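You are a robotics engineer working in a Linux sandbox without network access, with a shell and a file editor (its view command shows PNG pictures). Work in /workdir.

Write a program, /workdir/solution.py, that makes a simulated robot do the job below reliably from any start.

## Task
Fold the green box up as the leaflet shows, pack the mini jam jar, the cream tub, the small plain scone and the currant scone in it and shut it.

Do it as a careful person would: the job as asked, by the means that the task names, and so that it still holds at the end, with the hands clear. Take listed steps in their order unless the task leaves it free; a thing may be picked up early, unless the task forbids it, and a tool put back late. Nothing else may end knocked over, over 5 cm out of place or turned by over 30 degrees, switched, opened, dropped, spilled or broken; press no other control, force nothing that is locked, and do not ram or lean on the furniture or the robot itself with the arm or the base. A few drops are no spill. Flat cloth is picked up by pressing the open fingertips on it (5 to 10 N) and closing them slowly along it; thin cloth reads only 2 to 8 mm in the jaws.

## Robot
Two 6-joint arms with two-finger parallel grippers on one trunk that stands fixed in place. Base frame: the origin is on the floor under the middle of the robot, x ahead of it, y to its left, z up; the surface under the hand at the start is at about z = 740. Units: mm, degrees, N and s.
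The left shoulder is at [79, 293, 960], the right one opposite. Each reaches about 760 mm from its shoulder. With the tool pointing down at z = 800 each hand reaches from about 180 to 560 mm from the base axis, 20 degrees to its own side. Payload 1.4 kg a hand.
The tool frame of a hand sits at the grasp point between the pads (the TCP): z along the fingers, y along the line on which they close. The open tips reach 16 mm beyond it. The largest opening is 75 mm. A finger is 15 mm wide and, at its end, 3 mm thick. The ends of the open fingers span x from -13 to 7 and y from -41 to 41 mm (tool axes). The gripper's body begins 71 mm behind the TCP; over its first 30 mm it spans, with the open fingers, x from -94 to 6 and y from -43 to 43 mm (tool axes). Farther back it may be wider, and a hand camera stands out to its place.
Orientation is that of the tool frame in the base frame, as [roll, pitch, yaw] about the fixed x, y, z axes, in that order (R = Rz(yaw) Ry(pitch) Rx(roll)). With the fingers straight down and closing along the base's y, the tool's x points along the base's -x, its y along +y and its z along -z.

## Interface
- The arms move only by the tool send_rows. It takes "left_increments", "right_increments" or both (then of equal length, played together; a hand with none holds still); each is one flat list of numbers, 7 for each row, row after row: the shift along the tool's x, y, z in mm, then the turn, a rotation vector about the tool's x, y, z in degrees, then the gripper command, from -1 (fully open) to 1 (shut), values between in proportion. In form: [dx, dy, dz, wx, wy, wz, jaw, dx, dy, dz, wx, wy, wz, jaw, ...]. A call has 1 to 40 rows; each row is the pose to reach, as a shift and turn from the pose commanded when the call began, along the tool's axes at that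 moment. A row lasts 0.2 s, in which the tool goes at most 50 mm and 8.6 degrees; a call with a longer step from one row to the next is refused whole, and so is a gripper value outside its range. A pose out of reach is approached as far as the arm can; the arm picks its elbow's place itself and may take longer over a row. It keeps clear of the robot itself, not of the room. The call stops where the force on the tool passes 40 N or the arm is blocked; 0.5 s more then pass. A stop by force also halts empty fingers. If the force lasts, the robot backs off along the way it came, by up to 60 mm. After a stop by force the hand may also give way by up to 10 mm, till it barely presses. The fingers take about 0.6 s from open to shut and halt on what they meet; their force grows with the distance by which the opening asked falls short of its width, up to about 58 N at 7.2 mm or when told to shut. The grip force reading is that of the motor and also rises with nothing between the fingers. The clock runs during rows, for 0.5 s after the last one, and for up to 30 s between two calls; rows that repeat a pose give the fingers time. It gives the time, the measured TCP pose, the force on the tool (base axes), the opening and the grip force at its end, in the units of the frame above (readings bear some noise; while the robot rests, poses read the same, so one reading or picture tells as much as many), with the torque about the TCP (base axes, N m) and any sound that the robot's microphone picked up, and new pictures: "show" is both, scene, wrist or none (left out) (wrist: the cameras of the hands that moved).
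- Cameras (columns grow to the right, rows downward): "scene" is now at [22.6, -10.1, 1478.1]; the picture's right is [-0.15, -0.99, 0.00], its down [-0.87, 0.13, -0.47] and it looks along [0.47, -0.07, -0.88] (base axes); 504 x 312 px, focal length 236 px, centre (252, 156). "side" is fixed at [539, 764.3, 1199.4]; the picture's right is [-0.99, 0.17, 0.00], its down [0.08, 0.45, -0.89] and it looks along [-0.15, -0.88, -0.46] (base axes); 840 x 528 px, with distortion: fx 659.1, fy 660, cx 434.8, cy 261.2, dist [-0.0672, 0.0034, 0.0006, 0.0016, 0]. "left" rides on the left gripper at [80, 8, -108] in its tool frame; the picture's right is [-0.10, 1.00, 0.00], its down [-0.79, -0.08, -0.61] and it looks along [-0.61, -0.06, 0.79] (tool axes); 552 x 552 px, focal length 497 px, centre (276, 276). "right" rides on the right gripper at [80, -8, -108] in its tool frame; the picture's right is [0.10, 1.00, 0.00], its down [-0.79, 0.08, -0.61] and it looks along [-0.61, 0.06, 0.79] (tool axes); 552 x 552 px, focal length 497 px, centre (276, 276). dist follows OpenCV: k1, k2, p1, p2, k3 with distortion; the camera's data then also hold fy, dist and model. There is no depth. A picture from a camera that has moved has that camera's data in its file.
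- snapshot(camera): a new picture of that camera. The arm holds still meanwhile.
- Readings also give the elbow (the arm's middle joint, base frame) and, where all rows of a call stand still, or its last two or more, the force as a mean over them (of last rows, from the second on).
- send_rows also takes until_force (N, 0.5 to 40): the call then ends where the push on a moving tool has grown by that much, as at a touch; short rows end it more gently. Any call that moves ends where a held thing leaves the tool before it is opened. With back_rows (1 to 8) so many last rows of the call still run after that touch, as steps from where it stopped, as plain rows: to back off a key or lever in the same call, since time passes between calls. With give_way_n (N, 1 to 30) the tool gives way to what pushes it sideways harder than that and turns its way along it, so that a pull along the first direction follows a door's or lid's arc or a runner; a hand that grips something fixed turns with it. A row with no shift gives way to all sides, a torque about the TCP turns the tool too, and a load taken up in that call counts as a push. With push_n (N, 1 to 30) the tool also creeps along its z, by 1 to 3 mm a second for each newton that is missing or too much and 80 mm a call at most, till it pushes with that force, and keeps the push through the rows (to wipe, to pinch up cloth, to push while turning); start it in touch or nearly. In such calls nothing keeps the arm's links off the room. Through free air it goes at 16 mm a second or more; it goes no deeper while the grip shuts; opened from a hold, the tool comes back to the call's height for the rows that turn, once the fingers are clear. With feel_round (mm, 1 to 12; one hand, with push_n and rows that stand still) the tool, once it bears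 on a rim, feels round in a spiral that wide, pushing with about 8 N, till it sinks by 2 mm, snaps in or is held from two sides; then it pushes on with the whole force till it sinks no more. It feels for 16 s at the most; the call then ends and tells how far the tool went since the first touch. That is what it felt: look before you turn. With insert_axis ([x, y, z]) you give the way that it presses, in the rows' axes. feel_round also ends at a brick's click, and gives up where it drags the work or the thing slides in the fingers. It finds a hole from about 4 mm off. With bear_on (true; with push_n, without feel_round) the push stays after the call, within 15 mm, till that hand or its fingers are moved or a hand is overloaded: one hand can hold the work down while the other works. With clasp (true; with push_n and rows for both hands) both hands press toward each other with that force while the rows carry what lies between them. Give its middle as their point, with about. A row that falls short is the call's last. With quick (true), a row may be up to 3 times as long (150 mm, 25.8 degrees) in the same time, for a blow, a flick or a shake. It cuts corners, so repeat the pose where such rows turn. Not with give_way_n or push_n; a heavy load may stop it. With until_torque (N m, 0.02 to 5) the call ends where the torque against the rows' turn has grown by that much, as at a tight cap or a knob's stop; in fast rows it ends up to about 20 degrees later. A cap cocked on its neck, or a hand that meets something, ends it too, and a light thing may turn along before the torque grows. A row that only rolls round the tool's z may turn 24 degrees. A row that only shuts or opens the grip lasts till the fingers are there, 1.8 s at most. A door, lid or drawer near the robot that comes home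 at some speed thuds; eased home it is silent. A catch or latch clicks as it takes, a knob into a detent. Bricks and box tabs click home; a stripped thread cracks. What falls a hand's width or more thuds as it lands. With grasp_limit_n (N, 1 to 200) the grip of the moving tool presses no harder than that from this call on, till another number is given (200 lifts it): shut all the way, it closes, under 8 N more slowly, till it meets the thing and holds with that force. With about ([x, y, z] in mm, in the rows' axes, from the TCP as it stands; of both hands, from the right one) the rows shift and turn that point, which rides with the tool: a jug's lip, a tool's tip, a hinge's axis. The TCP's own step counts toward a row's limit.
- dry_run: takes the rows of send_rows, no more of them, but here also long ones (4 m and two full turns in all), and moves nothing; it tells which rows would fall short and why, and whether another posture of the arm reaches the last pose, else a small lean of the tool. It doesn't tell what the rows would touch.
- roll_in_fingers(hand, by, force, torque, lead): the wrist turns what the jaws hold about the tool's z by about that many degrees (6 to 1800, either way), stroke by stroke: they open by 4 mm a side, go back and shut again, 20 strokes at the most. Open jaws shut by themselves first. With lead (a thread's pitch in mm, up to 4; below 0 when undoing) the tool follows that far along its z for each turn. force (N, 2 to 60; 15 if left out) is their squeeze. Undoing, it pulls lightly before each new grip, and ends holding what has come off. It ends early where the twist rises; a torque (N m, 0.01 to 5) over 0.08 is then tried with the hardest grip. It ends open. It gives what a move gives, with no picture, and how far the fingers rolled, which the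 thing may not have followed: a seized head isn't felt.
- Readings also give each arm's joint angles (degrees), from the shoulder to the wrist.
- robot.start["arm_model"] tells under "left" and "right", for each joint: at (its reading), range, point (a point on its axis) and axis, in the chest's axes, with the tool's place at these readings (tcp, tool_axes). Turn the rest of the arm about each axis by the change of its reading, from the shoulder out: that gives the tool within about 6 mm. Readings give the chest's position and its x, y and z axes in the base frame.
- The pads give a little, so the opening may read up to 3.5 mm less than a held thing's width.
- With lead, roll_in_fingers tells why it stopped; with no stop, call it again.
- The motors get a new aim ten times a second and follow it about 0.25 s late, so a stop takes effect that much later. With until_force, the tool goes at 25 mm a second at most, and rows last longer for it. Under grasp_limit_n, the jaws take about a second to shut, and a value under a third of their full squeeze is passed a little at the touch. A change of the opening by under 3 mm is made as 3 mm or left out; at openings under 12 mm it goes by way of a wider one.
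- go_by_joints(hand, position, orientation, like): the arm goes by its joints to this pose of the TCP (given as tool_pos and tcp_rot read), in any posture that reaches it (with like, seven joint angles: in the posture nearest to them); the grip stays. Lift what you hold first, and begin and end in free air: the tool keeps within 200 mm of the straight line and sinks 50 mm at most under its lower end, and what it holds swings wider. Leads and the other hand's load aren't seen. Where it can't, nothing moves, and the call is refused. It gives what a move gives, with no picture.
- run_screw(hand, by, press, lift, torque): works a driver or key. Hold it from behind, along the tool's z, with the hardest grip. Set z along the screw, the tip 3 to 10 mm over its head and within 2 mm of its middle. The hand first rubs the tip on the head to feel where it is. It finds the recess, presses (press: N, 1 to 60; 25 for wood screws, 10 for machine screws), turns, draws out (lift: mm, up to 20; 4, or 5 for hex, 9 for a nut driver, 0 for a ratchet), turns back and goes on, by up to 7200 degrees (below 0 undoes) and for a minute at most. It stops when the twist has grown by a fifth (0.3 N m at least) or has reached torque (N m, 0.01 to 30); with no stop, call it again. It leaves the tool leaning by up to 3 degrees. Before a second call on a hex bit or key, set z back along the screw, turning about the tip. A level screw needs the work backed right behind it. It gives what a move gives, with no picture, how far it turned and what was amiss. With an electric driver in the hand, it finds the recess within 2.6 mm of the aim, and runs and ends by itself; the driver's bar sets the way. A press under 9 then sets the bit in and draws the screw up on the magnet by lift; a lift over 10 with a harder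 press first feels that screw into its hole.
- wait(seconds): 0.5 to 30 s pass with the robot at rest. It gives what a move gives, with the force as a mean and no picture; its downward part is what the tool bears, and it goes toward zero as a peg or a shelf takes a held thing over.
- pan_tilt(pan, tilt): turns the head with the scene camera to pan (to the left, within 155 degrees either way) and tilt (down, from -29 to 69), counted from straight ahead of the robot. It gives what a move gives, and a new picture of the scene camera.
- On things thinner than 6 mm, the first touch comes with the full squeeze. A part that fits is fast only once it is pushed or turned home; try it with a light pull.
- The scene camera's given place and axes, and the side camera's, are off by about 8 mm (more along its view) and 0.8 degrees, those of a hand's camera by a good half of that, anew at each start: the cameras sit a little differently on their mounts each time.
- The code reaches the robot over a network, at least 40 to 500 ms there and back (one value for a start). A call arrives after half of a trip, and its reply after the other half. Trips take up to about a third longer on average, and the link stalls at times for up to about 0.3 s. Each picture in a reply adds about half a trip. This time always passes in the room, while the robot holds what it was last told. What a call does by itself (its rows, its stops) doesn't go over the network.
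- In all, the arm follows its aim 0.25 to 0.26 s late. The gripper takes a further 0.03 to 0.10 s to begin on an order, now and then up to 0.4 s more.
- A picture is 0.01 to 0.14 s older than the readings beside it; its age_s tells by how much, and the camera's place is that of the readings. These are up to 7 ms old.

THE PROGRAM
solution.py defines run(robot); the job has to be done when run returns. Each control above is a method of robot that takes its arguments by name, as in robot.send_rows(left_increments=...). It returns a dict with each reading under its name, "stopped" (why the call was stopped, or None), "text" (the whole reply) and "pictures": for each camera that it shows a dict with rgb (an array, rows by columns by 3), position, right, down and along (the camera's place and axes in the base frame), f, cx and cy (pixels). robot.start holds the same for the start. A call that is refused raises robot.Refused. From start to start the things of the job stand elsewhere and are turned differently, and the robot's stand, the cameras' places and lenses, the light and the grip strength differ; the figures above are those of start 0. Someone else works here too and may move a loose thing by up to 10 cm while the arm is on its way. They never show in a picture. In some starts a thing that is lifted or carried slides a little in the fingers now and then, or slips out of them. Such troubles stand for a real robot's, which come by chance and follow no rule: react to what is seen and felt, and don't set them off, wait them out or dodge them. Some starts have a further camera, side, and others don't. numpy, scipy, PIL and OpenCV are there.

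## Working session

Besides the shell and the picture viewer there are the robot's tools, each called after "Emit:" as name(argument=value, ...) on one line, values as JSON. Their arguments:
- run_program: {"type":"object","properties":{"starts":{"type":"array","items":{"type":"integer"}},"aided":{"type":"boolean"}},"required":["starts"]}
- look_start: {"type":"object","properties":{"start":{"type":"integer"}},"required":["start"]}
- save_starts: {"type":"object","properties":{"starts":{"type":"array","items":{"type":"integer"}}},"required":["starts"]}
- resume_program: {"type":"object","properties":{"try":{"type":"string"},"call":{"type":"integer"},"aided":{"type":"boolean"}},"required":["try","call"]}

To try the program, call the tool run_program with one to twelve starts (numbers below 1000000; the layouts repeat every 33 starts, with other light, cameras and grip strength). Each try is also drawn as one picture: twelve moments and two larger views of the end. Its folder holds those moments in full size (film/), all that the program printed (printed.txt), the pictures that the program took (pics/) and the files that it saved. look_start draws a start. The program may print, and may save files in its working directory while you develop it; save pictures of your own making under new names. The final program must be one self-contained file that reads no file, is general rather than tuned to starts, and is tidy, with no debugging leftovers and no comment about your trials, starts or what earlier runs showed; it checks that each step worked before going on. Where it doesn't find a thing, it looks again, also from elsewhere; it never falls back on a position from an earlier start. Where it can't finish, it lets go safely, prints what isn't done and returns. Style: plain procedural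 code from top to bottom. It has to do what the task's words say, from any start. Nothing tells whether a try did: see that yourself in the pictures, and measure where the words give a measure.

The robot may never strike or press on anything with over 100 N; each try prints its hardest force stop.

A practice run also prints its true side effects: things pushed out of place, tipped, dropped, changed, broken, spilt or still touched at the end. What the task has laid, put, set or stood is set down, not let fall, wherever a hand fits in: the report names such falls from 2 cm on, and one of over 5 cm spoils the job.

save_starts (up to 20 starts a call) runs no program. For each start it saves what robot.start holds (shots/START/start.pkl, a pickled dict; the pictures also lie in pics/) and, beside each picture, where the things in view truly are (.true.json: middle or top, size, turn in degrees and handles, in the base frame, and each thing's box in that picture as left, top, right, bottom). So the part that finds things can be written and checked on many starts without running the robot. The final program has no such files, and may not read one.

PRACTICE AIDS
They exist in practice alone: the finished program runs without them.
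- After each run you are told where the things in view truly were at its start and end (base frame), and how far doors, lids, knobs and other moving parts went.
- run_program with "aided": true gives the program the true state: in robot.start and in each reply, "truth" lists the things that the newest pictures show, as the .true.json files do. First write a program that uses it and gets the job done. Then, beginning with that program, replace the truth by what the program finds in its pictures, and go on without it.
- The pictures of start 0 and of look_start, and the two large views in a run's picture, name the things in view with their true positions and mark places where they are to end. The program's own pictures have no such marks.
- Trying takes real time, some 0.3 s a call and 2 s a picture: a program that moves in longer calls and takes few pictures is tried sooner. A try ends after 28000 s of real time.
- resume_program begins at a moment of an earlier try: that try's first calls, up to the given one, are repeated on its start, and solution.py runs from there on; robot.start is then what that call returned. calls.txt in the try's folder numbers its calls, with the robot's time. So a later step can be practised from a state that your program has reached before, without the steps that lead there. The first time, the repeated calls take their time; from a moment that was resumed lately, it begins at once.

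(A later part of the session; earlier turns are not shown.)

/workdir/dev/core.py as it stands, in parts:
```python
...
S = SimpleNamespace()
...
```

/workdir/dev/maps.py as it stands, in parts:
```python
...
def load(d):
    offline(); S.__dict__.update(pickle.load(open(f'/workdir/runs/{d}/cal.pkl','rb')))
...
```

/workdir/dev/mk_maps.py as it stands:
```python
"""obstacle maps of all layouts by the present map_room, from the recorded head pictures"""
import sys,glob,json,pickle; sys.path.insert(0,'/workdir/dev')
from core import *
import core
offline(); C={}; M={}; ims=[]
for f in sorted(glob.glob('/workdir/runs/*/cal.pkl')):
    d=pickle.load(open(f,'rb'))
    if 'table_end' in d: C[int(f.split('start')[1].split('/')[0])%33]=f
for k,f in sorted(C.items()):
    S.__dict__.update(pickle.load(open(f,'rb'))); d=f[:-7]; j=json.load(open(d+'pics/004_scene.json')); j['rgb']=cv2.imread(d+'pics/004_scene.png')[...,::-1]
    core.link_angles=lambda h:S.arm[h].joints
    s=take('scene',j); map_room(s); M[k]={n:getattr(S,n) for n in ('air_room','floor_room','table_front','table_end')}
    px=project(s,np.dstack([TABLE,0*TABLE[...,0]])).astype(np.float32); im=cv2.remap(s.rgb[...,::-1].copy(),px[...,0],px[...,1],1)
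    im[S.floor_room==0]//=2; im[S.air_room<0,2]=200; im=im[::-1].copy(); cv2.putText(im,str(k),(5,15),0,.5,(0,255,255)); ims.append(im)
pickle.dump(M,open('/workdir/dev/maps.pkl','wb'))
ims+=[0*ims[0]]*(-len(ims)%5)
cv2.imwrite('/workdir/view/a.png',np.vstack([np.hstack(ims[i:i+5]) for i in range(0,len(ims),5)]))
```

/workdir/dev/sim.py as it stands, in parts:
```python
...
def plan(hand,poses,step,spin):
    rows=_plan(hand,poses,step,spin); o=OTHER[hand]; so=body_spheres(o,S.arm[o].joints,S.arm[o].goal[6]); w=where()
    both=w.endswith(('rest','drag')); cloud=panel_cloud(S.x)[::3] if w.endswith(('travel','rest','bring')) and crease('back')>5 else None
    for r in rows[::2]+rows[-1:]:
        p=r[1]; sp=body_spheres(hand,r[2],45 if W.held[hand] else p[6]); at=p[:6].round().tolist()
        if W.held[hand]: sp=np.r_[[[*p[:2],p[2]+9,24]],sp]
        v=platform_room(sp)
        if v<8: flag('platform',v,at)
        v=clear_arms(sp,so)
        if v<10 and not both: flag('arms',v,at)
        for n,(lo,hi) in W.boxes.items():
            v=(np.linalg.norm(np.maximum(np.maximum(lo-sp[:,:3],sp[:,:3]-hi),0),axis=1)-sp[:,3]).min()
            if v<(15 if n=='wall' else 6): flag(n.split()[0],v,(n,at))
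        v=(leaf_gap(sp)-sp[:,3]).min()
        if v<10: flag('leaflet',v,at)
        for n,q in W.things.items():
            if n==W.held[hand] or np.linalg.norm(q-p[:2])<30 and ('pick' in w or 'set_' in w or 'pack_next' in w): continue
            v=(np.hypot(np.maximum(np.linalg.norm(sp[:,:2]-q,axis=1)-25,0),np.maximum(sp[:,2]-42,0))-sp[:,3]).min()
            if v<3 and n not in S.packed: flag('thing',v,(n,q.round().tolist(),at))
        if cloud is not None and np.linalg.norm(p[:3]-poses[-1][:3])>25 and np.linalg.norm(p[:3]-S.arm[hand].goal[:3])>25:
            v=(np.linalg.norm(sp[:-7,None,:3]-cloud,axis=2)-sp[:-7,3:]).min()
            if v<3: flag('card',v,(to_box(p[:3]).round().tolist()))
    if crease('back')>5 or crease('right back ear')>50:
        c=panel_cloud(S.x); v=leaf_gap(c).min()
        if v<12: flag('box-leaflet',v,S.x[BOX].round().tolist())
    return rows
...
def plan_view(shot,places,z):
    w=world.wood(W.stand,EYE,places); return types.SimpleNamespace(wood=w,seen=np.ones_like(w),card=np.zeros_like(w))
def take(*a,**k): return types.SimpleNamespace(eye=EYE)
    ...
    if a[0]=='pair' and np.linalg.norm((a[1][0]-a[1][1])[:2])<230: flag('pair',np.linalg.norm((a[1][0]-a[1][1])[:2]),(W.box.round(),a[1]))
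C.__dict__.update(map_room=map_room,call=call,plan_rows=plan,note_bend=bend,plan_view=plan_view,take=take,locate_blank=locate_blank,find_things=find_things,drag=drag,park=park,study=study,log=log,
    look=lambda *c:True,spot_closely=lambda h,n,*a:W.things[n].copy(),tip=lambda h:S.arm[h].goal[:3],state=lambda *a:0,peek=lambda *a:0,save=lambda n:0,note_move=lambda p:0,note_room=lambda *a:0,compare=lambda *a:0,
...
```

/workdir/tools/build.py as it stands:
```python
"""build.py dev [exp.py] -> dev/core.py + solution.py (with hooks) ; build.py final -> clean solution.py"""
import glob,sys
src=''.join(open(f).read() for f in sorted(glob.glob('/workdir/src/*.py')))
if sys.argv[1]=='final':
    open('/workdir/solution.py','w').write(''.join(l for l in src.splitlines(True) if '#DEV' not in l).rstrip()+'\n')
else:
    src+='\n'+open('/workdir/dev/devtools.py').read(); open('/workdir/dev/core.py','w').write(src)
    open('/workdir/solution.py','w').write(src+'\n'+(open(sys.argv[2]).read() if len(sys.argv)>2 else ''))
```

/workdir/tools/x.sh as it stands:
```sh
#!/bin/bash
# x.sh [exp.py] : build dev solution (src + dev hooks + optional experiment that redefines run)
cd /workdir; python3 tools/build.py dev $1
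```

```bash
cd /workdir && cat src/g_fold.py
```

```text
# ---------------------------------------------------------------- poses and looks for the folding

def folded(angles):
    """The estimate with some creases set otherwise."""
    x = S.x.copy()
    x[[CREASE[name] for name in angles]] = list(angles.values())
    return x


def on_panel(angles, name, point, off=0):
    """Where a point of the flat blank lies, so far off its panel's middle plane, and the panel's axes."""
    rotations, shifts = panel_frames(folded(angles))
    k = NAMES.index(name)
    return rotations[k] @ (*point, off) + shifts[k], rotations[k]


def touch(angles, name, point, off, yaw, lean, force=0, gap=0, finger=0):
    """A fingertip at a point of a panel, pushing it the way it folds."""
    place, axes = on_panel(angles, name, point, off)
    return pose(*place, yaw + S.x[BOX][2], turned(lean, S.x[BOX][2]), gap, finger, axes[:, 2] * force)


def astride(angles, name, point, heading, flip, gap=0):
    """The jaws on either face of a panel, the hand lying in its plane toward a heading."""
    place, axes = on_panel(angles, name, point)
    along, across = -np.array([cos(heading), sin(heading), 0]), flip * np.array([-sin(heading), cos(heading), 0])
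    return pose_of(place, axes @ np.c_[across, np.cross(along, across), along], gap)


def box_shift(x, y, z):
    return np.r_[turned((x, y), S.x[BOX][2]), z]


def agreement(shots, x):
    """About how many more square mm of green than of other colours the box would cover in pictures."""
    rotations, shifts = panel_frames(x)
    total = 0
    for shot in shots:
        mask = np.zeros(shot.green.shape, np.uint8)
        for k, name in enumerate(NAMES):
            corners = np.array(PANELS[name][3]) @ rotations[k][:, :2].T + shifts[k]
            cv2.fillPoly(mask, [np.int32(np.clip(project(shot, corners) - 0.5, -4000, 4000) * 8)], 1, shift=3)
        covered = (mask > shot.hidden)
        scale = np.linalg.norm(shot.eye - (*x[BOX][:2], 0)) / shot.f
        total += (2 * np.count_nonzero(shot.green[covered] > 0.13) - covered.sum()) * scale ** 2
    return total


def scan(shots, index, values, cost):
    """The one value for some entries of the estimate that fits the pictures best. Leaving the present
    value has a cost for each unit."""
    x, scores = S.x.copy(), []
    for value in values:
        x[index] = value
        scores.append(agreement(shots, x) - min(cost * abs(value - S.x[index[0]]), 1200))
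    return values[np.argmax(scores)]


def align(shots, scans, reach):
    """Bring the estimate near enough to the pictures for the fit by edges. Each scan names creases and
    the range that they may be in; reach is how far the box may have slid."""
    expected = S.x.copy()
    for share in (1, 0.5, 0.25):
        for *names, low, high in scans:
            index = [CREASE[name] for name in names]
            S.x[index] = expected[index]
            S.x[index] = scan(shots, index, np.arange(low, high + 1, 3), 80)
            expect(index, None, 3, afresh=True)
        for k, span in zip(range(BOX.start, BOX.stop), (reach, reach, reach / 3)):
            S.x[k] = scan(shots, [k], S.x[k] + np.linspace(-span, span, 11) * share, 0)
    log("aligned", S.x[BOX] - expected[BOX], [(s[0], round(expected[CREASE[s[0]]]), round(crease(s[0]))) for s in scans])  #DEV
    expect(BOX, None, [4, 4, 1.2])


def study(shots, scans=()):
    """Correct the estimate by pictures, searching wider if the box is not where it was left."""
    before = S.x.copy(), S.cov.copy()
    note_study(shots, scans)  #DEV
    for reach in (15, 60, 120):
        S.x, S.cov = before[0].copy(), before[1].copy()
        align(shots, scans, reach)
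        fitted = False
        for shot in shots:
            aim_camera(shot)
            fitted = bool(fit_box(shot, 0.55)) or fitted
        if fitted:
            compare()  #DEV
            return
    raise Failed("the box is not to be made out")


def glance(*scans):
    study([take("scene")], scans)


def standby_pose(hand):
    """Beside the box, with a view of its walls or, once it is packed, of its lid."""
    s = SIDE[hand]
    if len(S.packed) == len(THINGS):
        return on_box(pose(s * 225, -25, 190, s * 80, (s * 42, -6), 75))
    return on_box(pose(s * 205, -35, 150, s * 75, (s * 6, 0), 75))


def stand_by(hand):
    if np.linalg.norm((here(hand) - standby_pose(hand))[:7]) > 25:
        travel(hand, standby_pose(hand), 150)
    if S.arm[hand].unsure:
        jump(hand, standby_pose(hand))


def inspect(hand, *scans):
    """Look at the box with the head and, from beside it, with a hand."""
    stand_by(hand)
    shots = [take("scene")]
    keep_truth()  #DEV
    shots.append(take(hand))
    keep_truth(True)  #DEV
    study(shots, scans)


def let_go(hand, gap, shift=(0, 0, 70)):
    """Ease off, open the jaws, and leave by a shift in the box frame."""
    p = changed(here(hand), gap=gap)
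    move(hand, changed(here(hand)), p, p, p, changed(p, box_shift(*shift)), step=20)


def grips_card(hand):
    return 0.9 < S.reply[hand + "_finger_gap"] < 8


# ---------------------------------------------------------------- front and back wall

def press_floor(brace=0, meanwhile=None):
    """Hold the floor down with the left hand, bracing it toward the robot by some newtons. The right
    hand may take up the load as the floor sinks: meanwhile gives its pose for each share of it."""
    p, shares = on_box(pose(-28, 20, 3, -4, (-20, 8))), (0.15, 0.3, 0.45, 0.6, 0.8, 1)
    if np.linalg.norm(tip("left") - p[:3]) > 14:
        travel("left", changed(p, z=10 + 44 * sin(crease("floor"))), 120)
        move("left", p, step=5)
        paths = {"left": [changed(p, push=share * box_shift(0, -brace, -22)) for share in shares]}
        if meanwhile:
            paths["right"] = [meanwhile(min(share / 0.45, 1)) for share in shares]
        move_both(paths, step=14)
        state("left", "floor")  #DEV
    expect_crease("floor", 0, 0)


def draw_up_ear(hand, tilt):
    """Nothing gets under the flat blank, so an ear is drawn up by the friction at its edge."""
    s, name = SIDE[hand], hand + " back ear"

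    def at_edge(angle, inward=0, up=0):
        p = touch({name: angle}, name, (s * 157.4, 89), -0.5, 0, (s * (tilt - 0.6 * angle), -pitch))
        return changed(p, 0.08 * pitch * Z, push=on_panel({name: angle}, name, (0, 0))[1] @ (-s * inward, 0, up))

    for pitch in range(0, 25, 4):
        if reaches(hand, at_edge(35), margin=8):
            break
    log("pitch", pitch)  #DEV
    travel(hand, changed(at_edge(0), box_shift(s * 6, 0, 12)), 100)
    move(hand, changed(at_edge(0), box_shift(s * 4, 0, 0), push=-4 * Z), at_edge(0, 6.5, -6), step=5)
    state(hand, "edge")  #DEV
    move(hand, *[at_edge(a, 6.5, min(a / 18, 0.8)) for a in range(0, 43, 7)], step=10, spin=5)
    peek("lifted", hand)  #DEV
    move(hand, *[changed(here(hand), box_shift(s * x, 0, z)) for x, z in ((0, 0), (15, 20), (40, 30))], step=15)
    expect_crease(name, 10, 7)


def fold_back_ear(hand):
    """Get under a back ear and press it flat, so that it stays upright."""
    s, name = SIDE[hand], hand + " back ear"

    def at(angle, force=0):
        out, off, tilt = (np.interp(angle, (0, 50, 120), v) for v in ((47, 42, 42), (-8, -3, -3), (50, 40, 18)))
        p = touch({name: angle}, name, (s * (EAR_X + out), 100), off, s * angle / 8.5, (s * tilt, -10), force)
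        return changed(p, z=max(p[2], 3), push=p[8:11])

    travel(hand, changed(at(0), box_shift(s * 30, 0, 30)), 110)
    move(hand, changed(at(0), box_shift(s * 25, 0, 5)), changed(at(0), box_shift(s * 15, 0, 0)), at(0), step=9)
    move(hand, *[at(a, a / 70) for a in range(15, 170, 15)], at(172, 3), at(172, 3), step=14)
    peek("flat", hand)  #DEV
    move(hand, at(150, 1), at(120), at(90), changed(at(85), box_shift(s * 10, 0, 60)), step=20)
    expect_crease(name, 90, 3)
    expect(CREASE["back"], None, 0.2 * crease("back"))
    inspect(hand, (name, -12, 110))
    return crease(name) > 60


def ear_grip(ear, angle, lean, gap=0, force=0):
    """The jaws on the left or right back ear, with the back wall at an angle."""
    y, z = turned((40, 33), angle) + (WALL_Y, CARD / 2)
    return on_box(pose(SIDE[ear] * EAR_X, y, z, 0, (0, lean), gap, push=-force * Z))


def longest_stroke(hand, ear):
    """By how much a hand can turn the back wall in one grip: from its reach to its camera's lowest."""
    leans = [lean for lean in range(-30, 3) if reaches(hand, ear_grip(ear, crease("back"), lean), margin=10)]
    return max(leans, default=-30) + 57


def swing_back_wall(hand, ear, end):
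    """Take the back wall by an ear and turn it up. Returns the hand's pose for each angle."""
    start, lean = crease("back"), min(longest_stroke(hand, ear) - 57, max(end - crease("back") - 51, -12))

    def at(angle, gap=0, force=0):
        return ear_grip(ear, angle, lean - (angle - start), gap, force)

    for _ in range(3):
        travel(hand, changed(ear_grip(ear, start, lean - 12, 36), box_shift(0, -15, 70)), 150)
        move(hand, at(start, 36), step=20)
        set_jaws(hand, 0)
        state(hand, "ear")  #DEV
        if grips_card(hand):
            move(hand, *[at(a, 0, 4.5) for a in np.linspace(start, end, 5)[1:]], step=10, spin=5)
            peek("swung", "scene")  #DEV
            return at
        let_go(hand, 36, (0, -15, 70))
        inspect(hand)
    raise Failed("the back wall's ear could not be gripped")


def bend_back_wall(hand, ear, end):
    """Bend the back wall so that it keeps a part of the angle."""
    end = min(end, crease("back") + longest_stroke(hand, ear))
    at, stays = swing_back_wall(hand, ear, end), 0.6 * (end - 14)
    move(hand, at(stays + 8, 0, 2), step=10, spin=5)
    let_go(hand, 36, (0, -20, 70))
    expect_crease("back", stays - 2, 3)


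def fold_first_ear():
    press_floor()
    inspect("right")
    for tilt in (14, 12, 16, 13, 15, 11, 17, 14):
        press_floor()
        draw_up_ear("right", tilt)
        inspect("right")
        if crease("right back ear") > 7 and fold_back_ear("right"):
            break
    else:
        raise Failed("no ear of the flat box could be lifted")
    let_go("left", 0)
    aside, short = (S.sites["front wall"] - S.x[BOX])[:2]
    if abs(aside) > 20 or short > 12:
        bring_blank(S.sites["front wall"])


def start_back_wall():
    """Bend the back wall by its first ear. The blank then rocks back and lifts its front."""
    hand = "right" if longest_stroke("right", "right") > 38 else "left"
    log("strokes", [longest_stroke(h, "right") for h in HANDS])  #DEV
    rest(OTHER[hand])
    for end in (51, 56, 60):
        bend_back_wall(hand, "right", end)
        expect_crease("floor", crease("back"), 3)
        inspect(hand, ("back", "floor", 0, 40))
        if crease("floor") > 12:
            return
    raise Failed("the back wall does not stay bent")


def rock_back():
    """Tip the blank back on its lid, which lifts its front off the table."""
    p = on_box(pose(40, 150, 5, 0, (15, -25)))
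    travel("right", changed(p, z=60), 130)
    move("right", p, changed(p, z=60), step=12)
    expect_crease("floor", crease("back"), 3)
    inspect("right", ("floor", 0, 30))


def fold_front_wall():
    """Get a finger under the front wall and press it over so far that it stays upright."""
    def at(angle, force=0):
        gap, x, y = (np.interp(angle, (25, 90, 150), v) for v in ((72, 42, 32), (22, 26, 26), (-38, -31, -29)))
        off = -2 - 19 * sin(max(90 + y - angle, 0))
        return touch({"floor": 0, "front": angle}, "front", (34, -WALL_Y - 47), off, 88, (x, y), force, gap, -1)

    for _ in range(4):
        start = max(crease("front") - 8, 22)
        if start > 22:
            press_floor(3.5)
        elif crease("floor") < 12:
            rock_back()
        travel("right", changed(at(start), box_shift(0, -34, 42)), 130)
        move("right", at(start), step=14)
        if start == 22:
            press_floor(3.5, lambda share: at(22 + 6 * share, 1.6 * share))
        expect_crease("front", start + 3, 6)
        glance()
        peek("pressed", "scene"); state("right")  #DEV
        force = sweep("right", at, start + 6, 165, 1.9, most=11)
        peek("over", "scene")  #DEV
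        farthest = tip("right")
        move("right", *[at(a, force * (a - 90) / 80) for a in (150, 130, 110, 90)], at(75),
             changed(at(75), box_shift(0, -25, 45)), step=20)
        let_go("left", 0, (0, 0, 120))
        stand_by("left")
        expect_crease("front", 86, 3)
        expect_crease("floor", crease("back"), 3)
        for hand in HANDS:
            expect_crease(hand + " front ear", -36, 6)
        inspect("right", ("floor", 0, 30), ("front", 0, 100), ("left front ear", "right front ear", -45, 6))
        _, y, z = to_box(farthest)
        stays = min(0.6 * (np.degrees(np.arctan2(z - CARD, -WALL_Y - y)) - 13), crease("front"))
        log("stays", stays)  #DEV
        if stays > 77:
            return
        expect_crease("front", stays, 4)
    raise Failed("the front wall does not stay up")


def front_grip(hand, angles, gap=0, force=0):
    s = SIDE[hand]
    return changed(astride(angles, "front", (s * 58, -100), s * 18 - 90, s, gap), push=-force * Z)


def carry_box(hand, site):
    """Take the box, which a hand holds by its front wall, to a site and hold it down there."""
    upright = {"floor": 0, "front": 88}
    lifted = changed(front_grip(hand, upright), 6 * Z)
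    expect(BOX, site)
    move(hand, lifted, changed(front_grip(hand, upright), 6 * Z), front_grip(hand, upright),
         front_grip(hand, upright, 0, 7), step=10)
    expect_crease("floor", 0, 0.5)
    expect_crease("front", 88, 1.5)
    inspect(OTHER[hand])


def hold_front(hand, site):
    """Take the box by its front wall and hold it down at a site."""
    for _ in range(3):
        p = front_grip(hand, {}, 40)
        p[3:6] = front_grip(hand, {"front": min(crease("front"), 100 - crease("floor"))})[3:6]
        travel(hand, changed(p, -60 * tool_pose(p)[1][:, 2]), 160)
        move(hand, p, step=20)
        set_jaws(hand, 0)
        state(hand, "front")  #DEV
        if grips_card(hand):
            carry_box(hand, site)
            return
        let_go(hand, 40)
        inspect(hand, ("floor", 0, 30), ("front", 50, 100))
    raise Failed("the front wall could not be gripped")


# ---------------------------------------------------------------- ears and side walls

def fold_front_ear(hand):
    s, name = SIDE[hand], hand + " front ear"

    def at(angle, force=0):
        return touch({name: angle}, name, (s * (EAR_X + 42), -103), -5, s * (angle / 4.9 - 20), (s * 12, -8), force)

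    for _ in range(3):
        start = min(crease(name), 60)
        travel(hand, at(start - 25), 120)
        move(hand, *[at(a, np.clip((a - start) / 70, 0, 2.5)) for a in np.arange(start - 20, 170, 15)],
             at(172, 2.5), at(172, 2.5), step=14)
        peek("flat", hand)  #DEV
        move(hand, at(150, 1), at(120), at(90), changed(at(85), z=110), step=20)
        expect_crease(name, 94, 3)
        inspect(hand, (name, -42, 110))
        if crease(name) > 70:
            return
    raise Failed(f"the {name} does not stay in")


def flap_pose(hand, outer, curl, roll, gap=0, force=0, out=36, y=-5, pitch=32, off=None):
    """One fingertip on the back of a side's inner wall. The side is up by outer and bent over by curl."""
    s, top = SIDE[hand], min(max(curl / 2, curl - 13), 90)
    off = -4 - 26 * np.tan(np.radians(max(0, 100 - roll - outer - curl))) if off is None else off
    place, axes = on_panel({hand + " outer": outer, hand + " top": top, hand + " inner": curl - top, "floor": 0},
                           hand + " inner", (s * (INNER_X + out), y), off)
    gap = np.clip((105 - s * to_box(place)[0]) / cos(roll), 0, 70) if gap is None else gap
    tool = turn(Z * S.x[BOX][2]) @ turn(Y * s * roll) @ turn(X * pitch) @ FINGERS_DOWN
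    return pose_of(place, tool, gap, -s, axes[:, 2] * force)


def raise_side(hand):
    """Bend a side up so that it stays off the table. The other hand lifts the box to let a finger under."""
    s, holder = SIDE[hand], OTHER[hand]

    def at(outer, curl=0, force=0, off=None):
        return flap_pose(hand, outer, curl, 50, 0, force, 42, 0, 28, off)

    for _ in range(3):
        low, under = changed(here(holder)), changed(at(0, off=0), 6.5 * Z)
        move(holder, low, changed(low, 45 * Z), step=15)
        travel(hand, changed(under, box_shift(s * 36, 0, 5)), 115)
        move(hand, under, step=14)
        move(holder, low, changed(low, push=-12 * Z), step=12)
        move(hand, *[at(a, a / 4, a / 75) for a in (25, 37, 50, 62, 75, 88)], step=15)
        peek("up", "scene")  #DEV
        move(hand, at(65, 10, 0.3), at(38), changed(at(33), box_shift(s * 25, 0, 0)),
             changed(at(33), box_shift(s * 25, 0, 90)), step=20)
        expect_crease(hand + " outer", 40, 3)
        inspect(hand, (hand + " outer", 0, 60))
        if crease(hand + " outer") > 25:
            return
    raise Failed(f"the {hand} side does not stay up")


def roll_side(hand):
    """Stand a side up and roll its inner wall over the ears, till the open jaws are astride both."""
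    start = flap_pose(hand, crease(hand + " outer") - 6, 0, 50, 45)
    travel(hand, changed(start, box_shift(SIDE[hand] * 25, 0, 0)), 150)
    move(hand, flap_pose(hand, crease(hand + " outer") - 2, 0, 50, 45), step=20)
    for stage in ((65, 4, 50, 45, 0.6), (90, 25, 48, 52, 2), (90, 60, 42, 52, 3), (90, 90, 30, None, 3.5),
                  (90, 105, 24, None, 4), (90, 125, 17, None, 4), (90, 150, 6, None, 3)):
        move(hand, flap_pose(hand, *stage), step=12, spin=4)
        peek(stage[:2], "scene+" + hand)  #DEV


def seat_pose(hand, z, gap, force=0, inward=0):
    """The jaws astride a side wall, with the palm over its top."""
    return on_box(pose_of((SIDE[hand] * (99.5 - inward), 10, z), turn(X * 41) @ FINGERS_DOWN, gap, 0, -force * Z, 82))


def seat_side(hand):
    """Pinch the inner wall home and press on the top till its tabs click into the floor."""
    move(hand, seat_pose(hand, 32, 38, inward=14), seat_pose(hand, 17, 36, inward=12), step=12)
    for _ in range(3):
        move(hand, *[seat_pose(hand, 17, 0)] * 6, grasp_limit_n=200)
        move(hand, *[seat_pose(hand, 17, 0)] * 2, grasp_limit_n=6)
        state(hand, "pinched")  #DEV
        heard = ""
        for force in (12, 17, 21, 24):
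            move(hand, seat_pose(hand, 14, 0, force), step=8)
            state(hand, force)  #DEV
            heard += S.reply.get("heard") or ""
            if "click" in heard:
                break
        move(hand, seat_pose(hand, 14, 0, 8), step=10, grasp_limit_n=200)
        peek("seated", "scene+" + hand)  #DEV
        if "click" in heard:
            for part, angle in (("outer", 90), ("top", 90), ("inner", 90), ("front ear", 90), ("back ear", 90)):
                expect_crease(f"{hand} {part}", angle, 1)
            return
        move(hand, seat_pose(hand, 20, 0), *[seat_pose(hand, 20, 22, inward=5)] * 3, step=10)
    raise Failed(f"the {hand} side wall does not lock")


def fold_left():
    """Fold the left ears in and bend the back wall and the left side up, while the right hand holds the box."""
    hold_front("right", S.sites["left ears"])
    fold_front_ear("left")
    if not any(fold_back_ear("left") for _ in range(3)):
        raise Failed("the left back ear does not stay in")
    for _ in range(4):
        bend_back_wall("left", "left", 96)
        inspect("left", ("back", 10, 70))
        if crease("back") > max(33, 87 - longest_stroke("right", "right")):
            break
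    if np.linalg.norm(S.sites["sides"] - S.sites["left ears"]) > 5:
        carry_box("right", S.sites["sides"])
    raise_side("left")
    let_go("right", 40, (20, 0, 90))
    inspect("right", ("floor", 0, 45))


def fold_right():
    hold_front("left", S.sites["sides"])
    fold_front_ear("right")
    raise_side("right")


def lock_sides():
    at = swing_back_wall("right", "right", 89)
    move("right", at(89, 0, 15), step=10)
    expect_crease("back", 87, 2)
    let_go("left", 40, (-20, 0, 90))
    inspect("left")
    save("up")  #DEV
    roll_side("left")
    seat_side("left")
    let_go("right", 36, (0, -10, 70))
    inspect("right")
    save("one")  #DEV
    roll_side("right")
    seat_side("right")
    for hand in HANDS:
        move(hand, seat_pose(hand, 18, 0))
        let_go(hand, 30, (0, -20, 100))
        stand_by(hand)
    inspect("right")


def fold_box():
    for step in (fold_first_ear, start_back_wall, fold_front_wall, fold_left, fold_right, lock_sides):
        step()
        save(step.__name__)  #DEV
```

```bash
cd /workdir && cat src/h_shut.py
```

```text
# ---------------------------------------------------------------- packing

# The places in the box, back row first, and the leans with which a hand gets down to each row.
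BACK_LEANS, FRONT_LEANS = (44, 47), (19, 24, 28)
SLOTS_IN_BOX = (((-42, 24), BACK_LEANS), ((18, 24), BACK_LEANS), ((44, -22), FRONT_LEANS), ((-16, -22), FRONT_LEANS))


def pack_next(slot, leans):
    """Put the handiest of the things that are still out at a place in the box. Returns its name."""
    waiting = [name for name in THINGS if name not in S.packed]
    find_things(waiting)
    costs = {name: [best_grasp(name, S.things[name], HANDS, row)[0] for row in (leans, FRONT_LEANS)] for name in waiting}
    name = min(waiting, key=lambda n: 2 * costs[n][0] - min(costs[n][1], 15))
    held = pick(name, HANDS, leans) if costs[name][0] < 20 else None
    if held is None:
        park(name, np.linalg.norm(TABLE - S.x[BOX][:2], axis=2) < 250)
        return None
    hand, lean = held
    side = np.sign(to_box(tip(hand))[0])
    beside, over, p = (grasp_pose(place, 0, lean, z=z) for place, z in (
        ((side * 235, -25), 98), ((slot[0], min(slot[1], -5)), 98), (slot, TIPS_UP + CARD + 1)))
    over[4] = p[4] = -8 * np.round(slot[0] / 45)
    beside, over, p = on_box(beside), on_box(over), on_box(p)
    carry(hand, name, beside)
    bring(hand, beside, over)
    if set_down(hand, name, changed(p, z=58), p):
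        move(hand, changed(over, gap=here(hand)[6]), changed(beside, z=140), step=25)
    return name


def filled(slot):
    """Whether the head camera sees something other than green card at a place in the box."""
    rest()
    shot = take("scene")
    study([shot])
    points = [on_box(pose(slot[0] + x, slot[1] + y, 33))[:3] for x in range(-12, 13, 4) for y in range(-8, 13, 4)]
    log("filled", np.mean(sample(shot.green, project(shot, np.array(points))) < 0.11))  #DEV
    return np.mean(sample(shot.green, project(shot, np.array(points))) < 0.11) > 0.5


def pack():
    rest()
    glance()
    for slot, leans in SLOTS_IN_BOX:
        for _ in range(6):
            name = pack_next(slot, leans)
            if filled(slot) and name:
                break
        else:
            raise Failed("the things could not be put in the box")
        S.things[name] = on_box(pose(*slot, 0))[:2]
        S.packed.append(name)
        save(f"packed{len(S.packed)}")  #DEV


# ---------------------------------------------------------------- wings, tuck flap and lid

def tuck_grip(hand, lid, tuck, gap=0, force=0):
    """The jaws on the tuck flap, pushing toward the lid's crease."""
    s, angles = SIDE[hand], {"lid": lid, "tuck": tuck}
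    p = astride(angles, "tuck", (s * 55, TUCK_Y + 32), 90 - s * 60, -s, gap)
    way = on_panel(angles, "lid", (s * 55, LID_Y))[0] - p[:3]
    return changed(p, push=way / np.linalg.norm(way) * force)


def hold_tuck(hand):
    for _ in range(3):
        p = tuck_grip(hand, crease("lid"), crease("tuck"), 50)
        away = -tool_pose(p)[1][:, 2]
        travel(hand, changed(p, 75 * away), 150)
        move(hand, p, step=25)
        set_jaws(hand, 0)
        state(hand, "tuck")  #DEV
        if grips_card(hand):
            move(hand, tuck_grip(hand, -1, 0, 0, 5), step=10)
            expect_crease("lid", -1, 1.5)
            expect_crease("tuck", 0, 2)
            return
        leave_tuck(hand)
        glance(("lid", -20, 30))
    raise Failed("the lid could not be gripped")


def leave_tuck(hand, gap=40):
    p = changed(here(hand), gap=gap)
    move(hand, changed(here(hand)), p, p, changed(p, -75 * tool_pose(p)[1][:, 2]), step=20)


def fold_wing(hand):
    """Get behind a wing and press it flat on the lid, so that it stays turned in."""
    s, name = SIDE[hand], hand + " wing"

    def at(angle, force=0):
        heading, tilt = (np.interp(angle, (0, 90, 172), v) for v in ((7, -20, -68), (54, 54, 48)))
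        return touch({name: angle}, name, (s * (WING_X + 43), LID_Y + 62), -5, s * 85,
                     (s * tilt * cos(heading), tilt * sin(heading)), force)

    for _ in range(3):
        start = min(crease(name), 60) - 14
        travel(hand, changed(at(start), box_shift(s * 55, -30, 10)), 140)
        move(hand, changed(at(start), box_shift(s * 35, 0, 0)), at(start), step=25)
        move(hand, *[at(a, np.interp(a - start, (0, 35, 70, 190), (0, 1, 1.8, 2.6))) for a in np.arange(start + 20, 165, 20)],
             at(172, 2.6), at(172, 2.6), step=14)
        peek("flat", "scene+" + hand)  #DEV
        move(hand, at(150, 1), at(120), at(85), changed(at(85), box_shift(s * 50, -30, 20)), step=20)
        expect_crease(name, 97, 2)
        inspect(hand, (name, 0, 110))
        if crease(name) > 88:
            return
    raise Failed(f"the {name} does not stay in")


def fold_wings():
    """One hand holds the lid up by its tuck flap while the other folds a wing. Last, bend the flap."""
    hold_tuck("right")
    fold_wing("left")
    hold_tuck("left")
    leave_tuck("right")
    fold_wing("right")
    move("left", *[tuck_grip("left", lid, tuck, 0, 5) for lid, tuck in ((-3, 15), (-5, 45), (-6, 70), (-6, 86))], step=12)
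    peek("bent", "scene+right")  #DEV
    move("left", tuck_grip("left", -4, 64, 0, 2), tuck_grip("left", -2, 46), step=12)
    leave_tuck("left", 30)
    expect_crease("lid", -2, 4)
    expect_crease("tuck", 40, 4)
    inspect("left", ("lid", -15, 20), ("tuck", 0, 70))


def press_side(hand):
    """Hold the box down by the top of a side wall."""
    s = SIDE[hand]
    p = on_box(pose(s * 99.5, -22, 68, 0, (s * 27, -5)))
    travel(hand, changed(p, z=80), 130)
    move(hand, p, changed(p, push=-8 * Z), changed(p, push=-18 * Z), step=8)


def crush_tuck(hand):
    """Push the tuck flap's edge toward the lid's crease, which bends the flap and not the lid."""
    def at(lid, tuck, force=0, short=0):
        angles = {"lid": lid, "tuck": tuck}
        edge = on_panel(angles, "tuck", (0, 307.8), -1.5)[0]
        way = on_panel(angles, "lid", (0, LID_Y))[0] - edge
        way /= np.linalg.norm(way)
        p = on_box(pose(0, 0, 0, 0, (SIDE[hand] * 22, -max(lid + tuck - 128, 0)), bear=15))
        return changed(p, edge - p[:3] - tool_pose(p)[1] @ (-21.4, 0, -15.4) - way * short, push=way * force)

    lid, tuck = crease("lid"), crease("tuck")
    travel(hand, changed(at(lid + 5, tuck, short=15), box_shift(90, -60, -10)), 150)
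    move(hand, changed(at(lid + 5, tuck, short=15), box_shift(0, -30, 0)), at(lid + 3, tuck, short=8), at(lid + 3, tuck), step=25)
    for stage in ((17, tuck + 6, 1.5), (24, max(tuck + 12, 70), 2.2), (24, 95, 2.5), (24, 117, 3.5), (24, 117, 5)):
        move(hand, at(*stage), step=10)
        peek(stage, "scene+" + hand)  #DEV
    move(hand, at(22, 100, 1), at(17, 62), at(17, 55, short=15), changed(at(17, 55, short=15), box_shift(30, -45, 0)), step=15)
    expect_crease("lid", 0, 5)
    expect_crease("tuck", 57, 3)
    inspect(hand, ("lid", -15, 30), ("tuck", 30, 80))


def cage_pose(hand, lid, tuck, effort=0, slack=0):
    """One fingertip on the tuck flap, with the push that holds both creases; the other over the lid."""
    s, angles = SIDE[hand], {"lid": lid, "tuck": tuck}
    lean = s * np.interp(lid, (0, 50), (32, 12)), -np.interp(lid, (0, 66), (8, 30))
    p = touch(angles, "tuck", (s * 35, TUCK_Y + 34), -1.5, s * 90, lean, 0, 0, -s)
    place, axes = on_panel(angles, "lid", (0, 200), -1.5)
    gap = (place - p[:3]) @ axes[:, 2] / (-s * tool_pose(p)[1][:, 1] @ axes[:, 2]) + slack
    levers = [np.cross(axes[:, 0], p[:3] - on_panel(angles, name, (0, y))[0])
              for name, y in (("lid", LID_Y), ("tuck", TUCK_Y))]
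    moments = 56 + 0.8 * lid - 45 * sin(lid), 1.9 * min(20 + tuck - crease("tuck"), 28 + 0.4 * tuck)
    return changed(p, gap=np.clip(gap, 0, 75), push=effort * np.linalg.pinv(levers) @ moments)


def lid_pose(hand, angle, lean, force=0, gap=75):
    """The fingertip that is farther from the robot on the lid."""
    s = SIDE[hand]
    return touch({"lid": angle}, "lid", (s * 35, LID_Y + 82), -1.5, s * 90, (s * 12, -lean), force, gap, s)


def enter_tuck(hand):
    """Steer the tuck flap in behind the front wall, and take the lid over with the other finger.
    Returns whether the hand got so far."""
    s, lid, tuck = SIDE[hand], crease("lid"), crease("tuck")
    p = changed(cage_pose(hand, lid, tuck), gap=55)
    travel(hand, changed(p, box_shift(s * 60, -110, 0), z=238), 238)
    move(hand, changed(p, z=238), p, step=15)
    tucks = np.interp(range(15), (-1, 1, 4, 9, 12, 14), (tuck, 80, 100, 111, 111, 106))
    if not steer(hand, [cage_pose(hand, angle, tucks[k], 1, max(12 - 3 * k, 0))
                        for k, angle in enumerate(np.linspace(max(lid, 0), 72, 16)[1:])]):
        p = changed(here(hand), tip(hand) - here(hand)[:3], gap=75)
        move(hand, p, p, changed(p, box_shift(s * 30, -20, 0), z=238), step=10)
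        return False
    save("entered")  #DEV
    p = here(hand)
    p[:3], p[7] = p[:3] + tool_pose(p)[1][:, 1] * p[7] * p[6], -p[7]
    S.arm[hand].goal = p
    move(hand, lid_pose(hand, 73, 10, 2, p[6] + 4), step=5)
    state(hand, "over"); peek("", "scene+" + hand)  #DEV
    expect_crease("lid", 77, 3)
    return True


def press_lid(hand):
    for angle, force in ((crease("lid"), 2), (85, 3), (90, 4), (90, 9)):
        move(hand, lid_pose(hand, angle, 8, force), step=5)
        state(hand, angle); peek("", "scene+" + hand)  #DEV
    let_go(hand, 75, (SIDE[hand] * 40, -20, 100))


def lift_lid(hand):
    """Raise the lid again with a finger under the tuck flap's edge."""
    def at(lid, below=0, force=0):
        edge, axes = on_panel({"lid": lid}, "tuck", (SIDE[hand] * 30, 307.8))
        p = on_box(pose(0, 0, 0, SIDE[hand] * 90, (SIDE[hand] * 12, -42)))
        way = on_panel({"lid": lid}, "lid", (0, 0))[1][:, 2]
        return changed(p, edge - p[:3] + 20 * tool_pose(p)[1][:, 2] - (7 + below) * Z, push=-way * force)

    lid = crease("lid")
    travel(hand, changed(at(lid, 12), box_shift(40, -32, 0)), 170)
    move(hand, at(lid, 12), step=15)
    move(hand, *[at(a, 0, 1) for a in np.linspace(lid, -14, 7)], step=12)
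    peek("lifted", "scene+" + hand)  #DEV
    move(hand, at(5), at(15, 10), changed(at(15, 10), box_shift(40, -50, 0)), step=15)
    expect_crease("lid", 2, 5)
    inspect(hand, ("lid", -15, 60), ("tuck", 30, 90))


def close_lid():
    """The left hand holds the box while the right one shuts it."""
    for _ in range(5):
        press_side("left")
        if crease("lid") > 64:
            travel("right", lid_pose("right", crease("lid") - 12, 8), 170)
            press_lid("right")
        else:
            if crease("lid") > 15:
                lift_lid("right")
            if crease("tuck") < 52:
                crush_tuck("right")
            save("tuck")  #DEV
            if enter_tuck("right"):
                press_lid("right")
        if lid_is_shut():
            return
    raise Failed("the lid does not stay shut")


def lid_is_shut():
    let_go("left", 0, (-20, 0, 90))
    rest("left")
    expect_crease("lid", 90, 2)
    expect_crease("tuck", 66, 2)
    inspect("right", ("lid", 9, 92), ("tuck", 36, 110))
    return crease("lid") > 86


def shut():
    fold_wings()
    save("wings")  #DEV
    close_lid()
    rest()


# ---------------------------------------------------------------- the job

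def withdraw(hand):
    """Put back what a hand carries, let go and get clear."""
    if S.held and S.held[0] == hand:
        _, name, p = S.held
        carry(hand, name, p)
        set_down(hand, name, p)
    p = changed(here(hand), gap=max(here(hand)[6], 35))
    move(hand, changed(here(hand)), p, p, p, eased(hand, changed(p, z=max(p[2], 170))), step=20, grasp_limit_n=200)
    rest(hand)


def run(robot):
    set_up(robot)
    steps = {"laid out": get_ready, "folded": fold_box, "packed": pack, "shut": shut}
    try:
        for name, step in list(steps.items()):
            step()
            del steps[name]
            save(name.replace(" ", "_"))  #DEV
    except (Failed, robot.Refused) as trouble:
        print(f"Not done: the box is not {', '.join(steps)}. Reason: {trouble}.")
        note_failure()  #DEV
        for hand in HANDS:
            try:
                withdraw(hand)
            except (Failed, robot.Refused):
                print(f"The {hand} hand could not get clear.")
```

```bash
cd /workdir && python3 - <<'E'
s=open('dev/sim.py').read()
s=s.replace("return types.SimpleNamespace(wood=w,seen=np.ones_like(w),card=np.zeros_like(w))","return types.SimpleNamespace(wood=w,seen=np.ones_like(w),card=np.zeros_like(w),busy=np.zeros_like(w))")
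s=s.replace("find_things=find_things,","find_things=find_things,spot_all=lambda s,p,names:(S.things.update({n:W.things[n]+W.rng.normal(0,3,2) for n in names}),[])[1],")
s=s.replace("('pick' in w or","('pick' in w or 'grip' in w or")
open('dev/sim.py','w').write(s)
E
tools/x.sh; rm -f view/a.png; python3 dev/mk_maps.py; time timeout 550 python3 dev/sim.py all 29 21 17 4 18 3 20 9 1 11 2>&1 | cut -c1-200
```

```text
21 site [(75, 388), (75, 388), (0, 380), (0, 400), [27, 56]] drags 3 parks 3 rows 3054 calls 320 
    leaflet fold_back_ear/travel 6 [174, 482, 33, -0, 50, -10]
    leaflet fold_first_ear/fold_back_ear -7 [169, 482, 8, -0, 50, -10]
    arms fold_left/fold_front_ear 9 [16, 336, 43, -15, -12, -8]
    bend fold_wings/leave_tuck -4 ('right', [195, 466, 256, 88, 60, 2])
17 site [(0, 388), (-75, 388), (-80, 400), (-80, 400), [39, 45]] drags 3 parks 4 rows 3092 calls 333 
4 site [(0, 388), (-50, 388), (-60, 390), (-75, 395), [39, 50]] drags 2 parks 4 rows 3001 calls 327 
18 site [(0, 388), (-95, 388), (-105, 400), (-105, 400), [45, 44]] drags 3 parks 3 rows 3096 calls 328 
3 site [(0, 388), (-70, 388), (-70, 400), (-70, 400), [38, 47]] drags 3 parks 2 rows 2914 calls 310 
20 site [(0, 388), (-60, 388), (-65, 400), (-65, 400), [39, 49]] drags 4 parks 3 rows 3059 calls 326 
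9 site [(40, 388), (40, 388), (40, 400), (40, 400), [27, 59]] drags 2 parks 3 rows 2952 calls 314 
1 site [(0, 388), (-80, 388), (-90, 400), (-90, 400), [43, 48]] drags 11 parks 3 rows 3580 calls 361 
    bend carry/bring -3 ('left', [-487, 705, 160, 36, 28, -38])
    bend set_down/bring -2 ('left', [-487, 705, 149, 36, 28, -38])
11 site [(40, 388), (40, 388), (40, 400), (40, 400), [27, 59]] drags 4 parks 4 rows 3205 calls 335 
multiprocessing.pool.RemoteTraceback: 
"""
Traceback (most recent call last):
  File "/workdir/dev/sim.py", line 109, in one
    C.get_ready()
    ~~~~~~~~~~~^^
  File "/workdir/dev/core.py", line 1407, in get_ready
    bring_blank(site)
    ~~~~~~~~~~~^^^^^^
  File "/workdir/dev/core.py", line 1387, in bring_blank
    clear_site(site)
    ~~~~~~~~~~^^^^^^
  File "/workdir/dev/core.py", line 1340, in clear_site
    park(name, in_the_way(site, 18))
    ~~~~^^^^^^^^^^^^^^^^^^^^^^^^^^^^
  File "/workdir/dev/sim.py", line 87, in park
    def park(name,barred): W.parks+=1; _park(name,barred)
                                       ~~~~~^^^^^^^^^^^^^
  File "/workdir/dev/core.py", line 1322, in park
    log("park", name, place, round(cost), lean)  #DEV
                             ~~~~~^^^^^^
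OverflowError: cannot convert float infinity to integer
"""

The above exception was the direct cause of the following exception:

Traceback (most recent call last):
  File "/workdir/dev/sim.py", line 117, in <module>
    with M.Pool(2) as P: P.starmap(one,[(k,sys.argv[1]) for k in ks],1)
                         ~~~~~~~~~^^^^^^^^^^^^^^^^^^^^^^^^^^^^^^^^^^^^^
OverflowError: cannot convert float infinity to integer
real	2m22.037s
user	4m9.537s
sys	0m5.597s
```

```bash
cd /workdir && sed -i 's/log("park", name, place, round(cost), lean)/log("park", name, place, np.round(cost), lean)/' src/f_carry.py && tools/x.sh && V=1 timeout 550 python3 dev/sim.py ready 29 2>&1 | cut -c1-220; python3 - <<'E'
import pickle
L=pickle.load(open('/workdir/dev/layouts.pkl','rb')); print(L[29])
E
```

```text
site {'sides': array([-85., 368.,   0.]), 'left ears': array([-170.,  388.,    0.]), 'first ear': array([-240.,  335.,    0.]), 'front wall': array([-240.,  395.,    0.])}
grasp jar 1.5 right 6 22
park jar [332. 352.] 6.0 22
grasp second scone 5.7 left 66 42
park second scone [-532.  652.] 31.0 42
grasp first scone 6.4 left 121 32
park first scone [-460.  748.] inf 32
grasp tub 7.8 right 155 42
grasp tub inf right -24 42
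grasp tub 8.1 right 156 47
park tub [416. 424.] 38.0 47
pair [array([-319.,  616.,    3.,    0.,  -24.,  -20.]), array([-133.,  435.,    3.,    0.,   20.,  -25.])]
dragged [-192.  471.   43.] -> [-256.   425.7   28.7]
pair [array([-406.,  331.,    3.,  -90.,    0.,   15.]), array([-129.,  510.,    3.,    0.,   20.,  -25.])]
dragged [-263.   412.7   30. ] -> [-239.5  373.9   15. ]
pair [array([-399.,  347.,    3.,  -90.,    0.,  -25.]), array([-80., 429.,   3.,  90.,   0., -25.])]
dragged [-239.4  379.4   12. ] -> [-240.  335.    0.]
pair [array([-407.,  307.,    3.,  -90.,    0.,   15.]), array([-78., 332.,   3.,   0.,  25.,   0.])]
dragged [-242.1  322.2    3.6] -> [-240.  335.    0.]
{'jar': array([332., 352.]), 'tub': array([418., 430.]), 'first scone': array([-458.,  749.]), 'second scone': array([-534.,  656.])}
29 site [(-85, 368), (-170, 388), (-240, 335), (-240, 395)] drags 4 parks 4 rows 1152 calls 94 
    bend carry/bring -44 ('left', [-458, 749, 160, -77, -31, -7])
    bend set_down/bring -44 ('left', [-458, 749, 149, -77, -31, -7])
    thing set_down/bring -11 ('second scone', [-534, 656], [-458, 749, 11, -77, -31, -7])
    bend set_down/set_jaws -40 ('left', [-458, 749, 11, -77, -31, -7])
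    thing set_down/set_jaws -11 ('second scone', [-534, 656], [-458, 749, 11, -77, -31, -7])
    bend park/set_down -35 ('left', [-458, 749, 17, -77, -30, -13])
    thing park/set_down -7 ('second scone', [-534, 656], [-458, 749, 17, -77, -30, -13])
    blank-leaflet bring_blank/drag -23 [-210, 456, 40]
{'stand': (-620, 399), 'box': array([-192.,  471.,   43.]), 'things': {'jar': array([271., 352.]), 'tub': array([-62., 219.]), 'first scone': array([-431.,  273.]), 'second scone': array([-449.,  447.])}}
```

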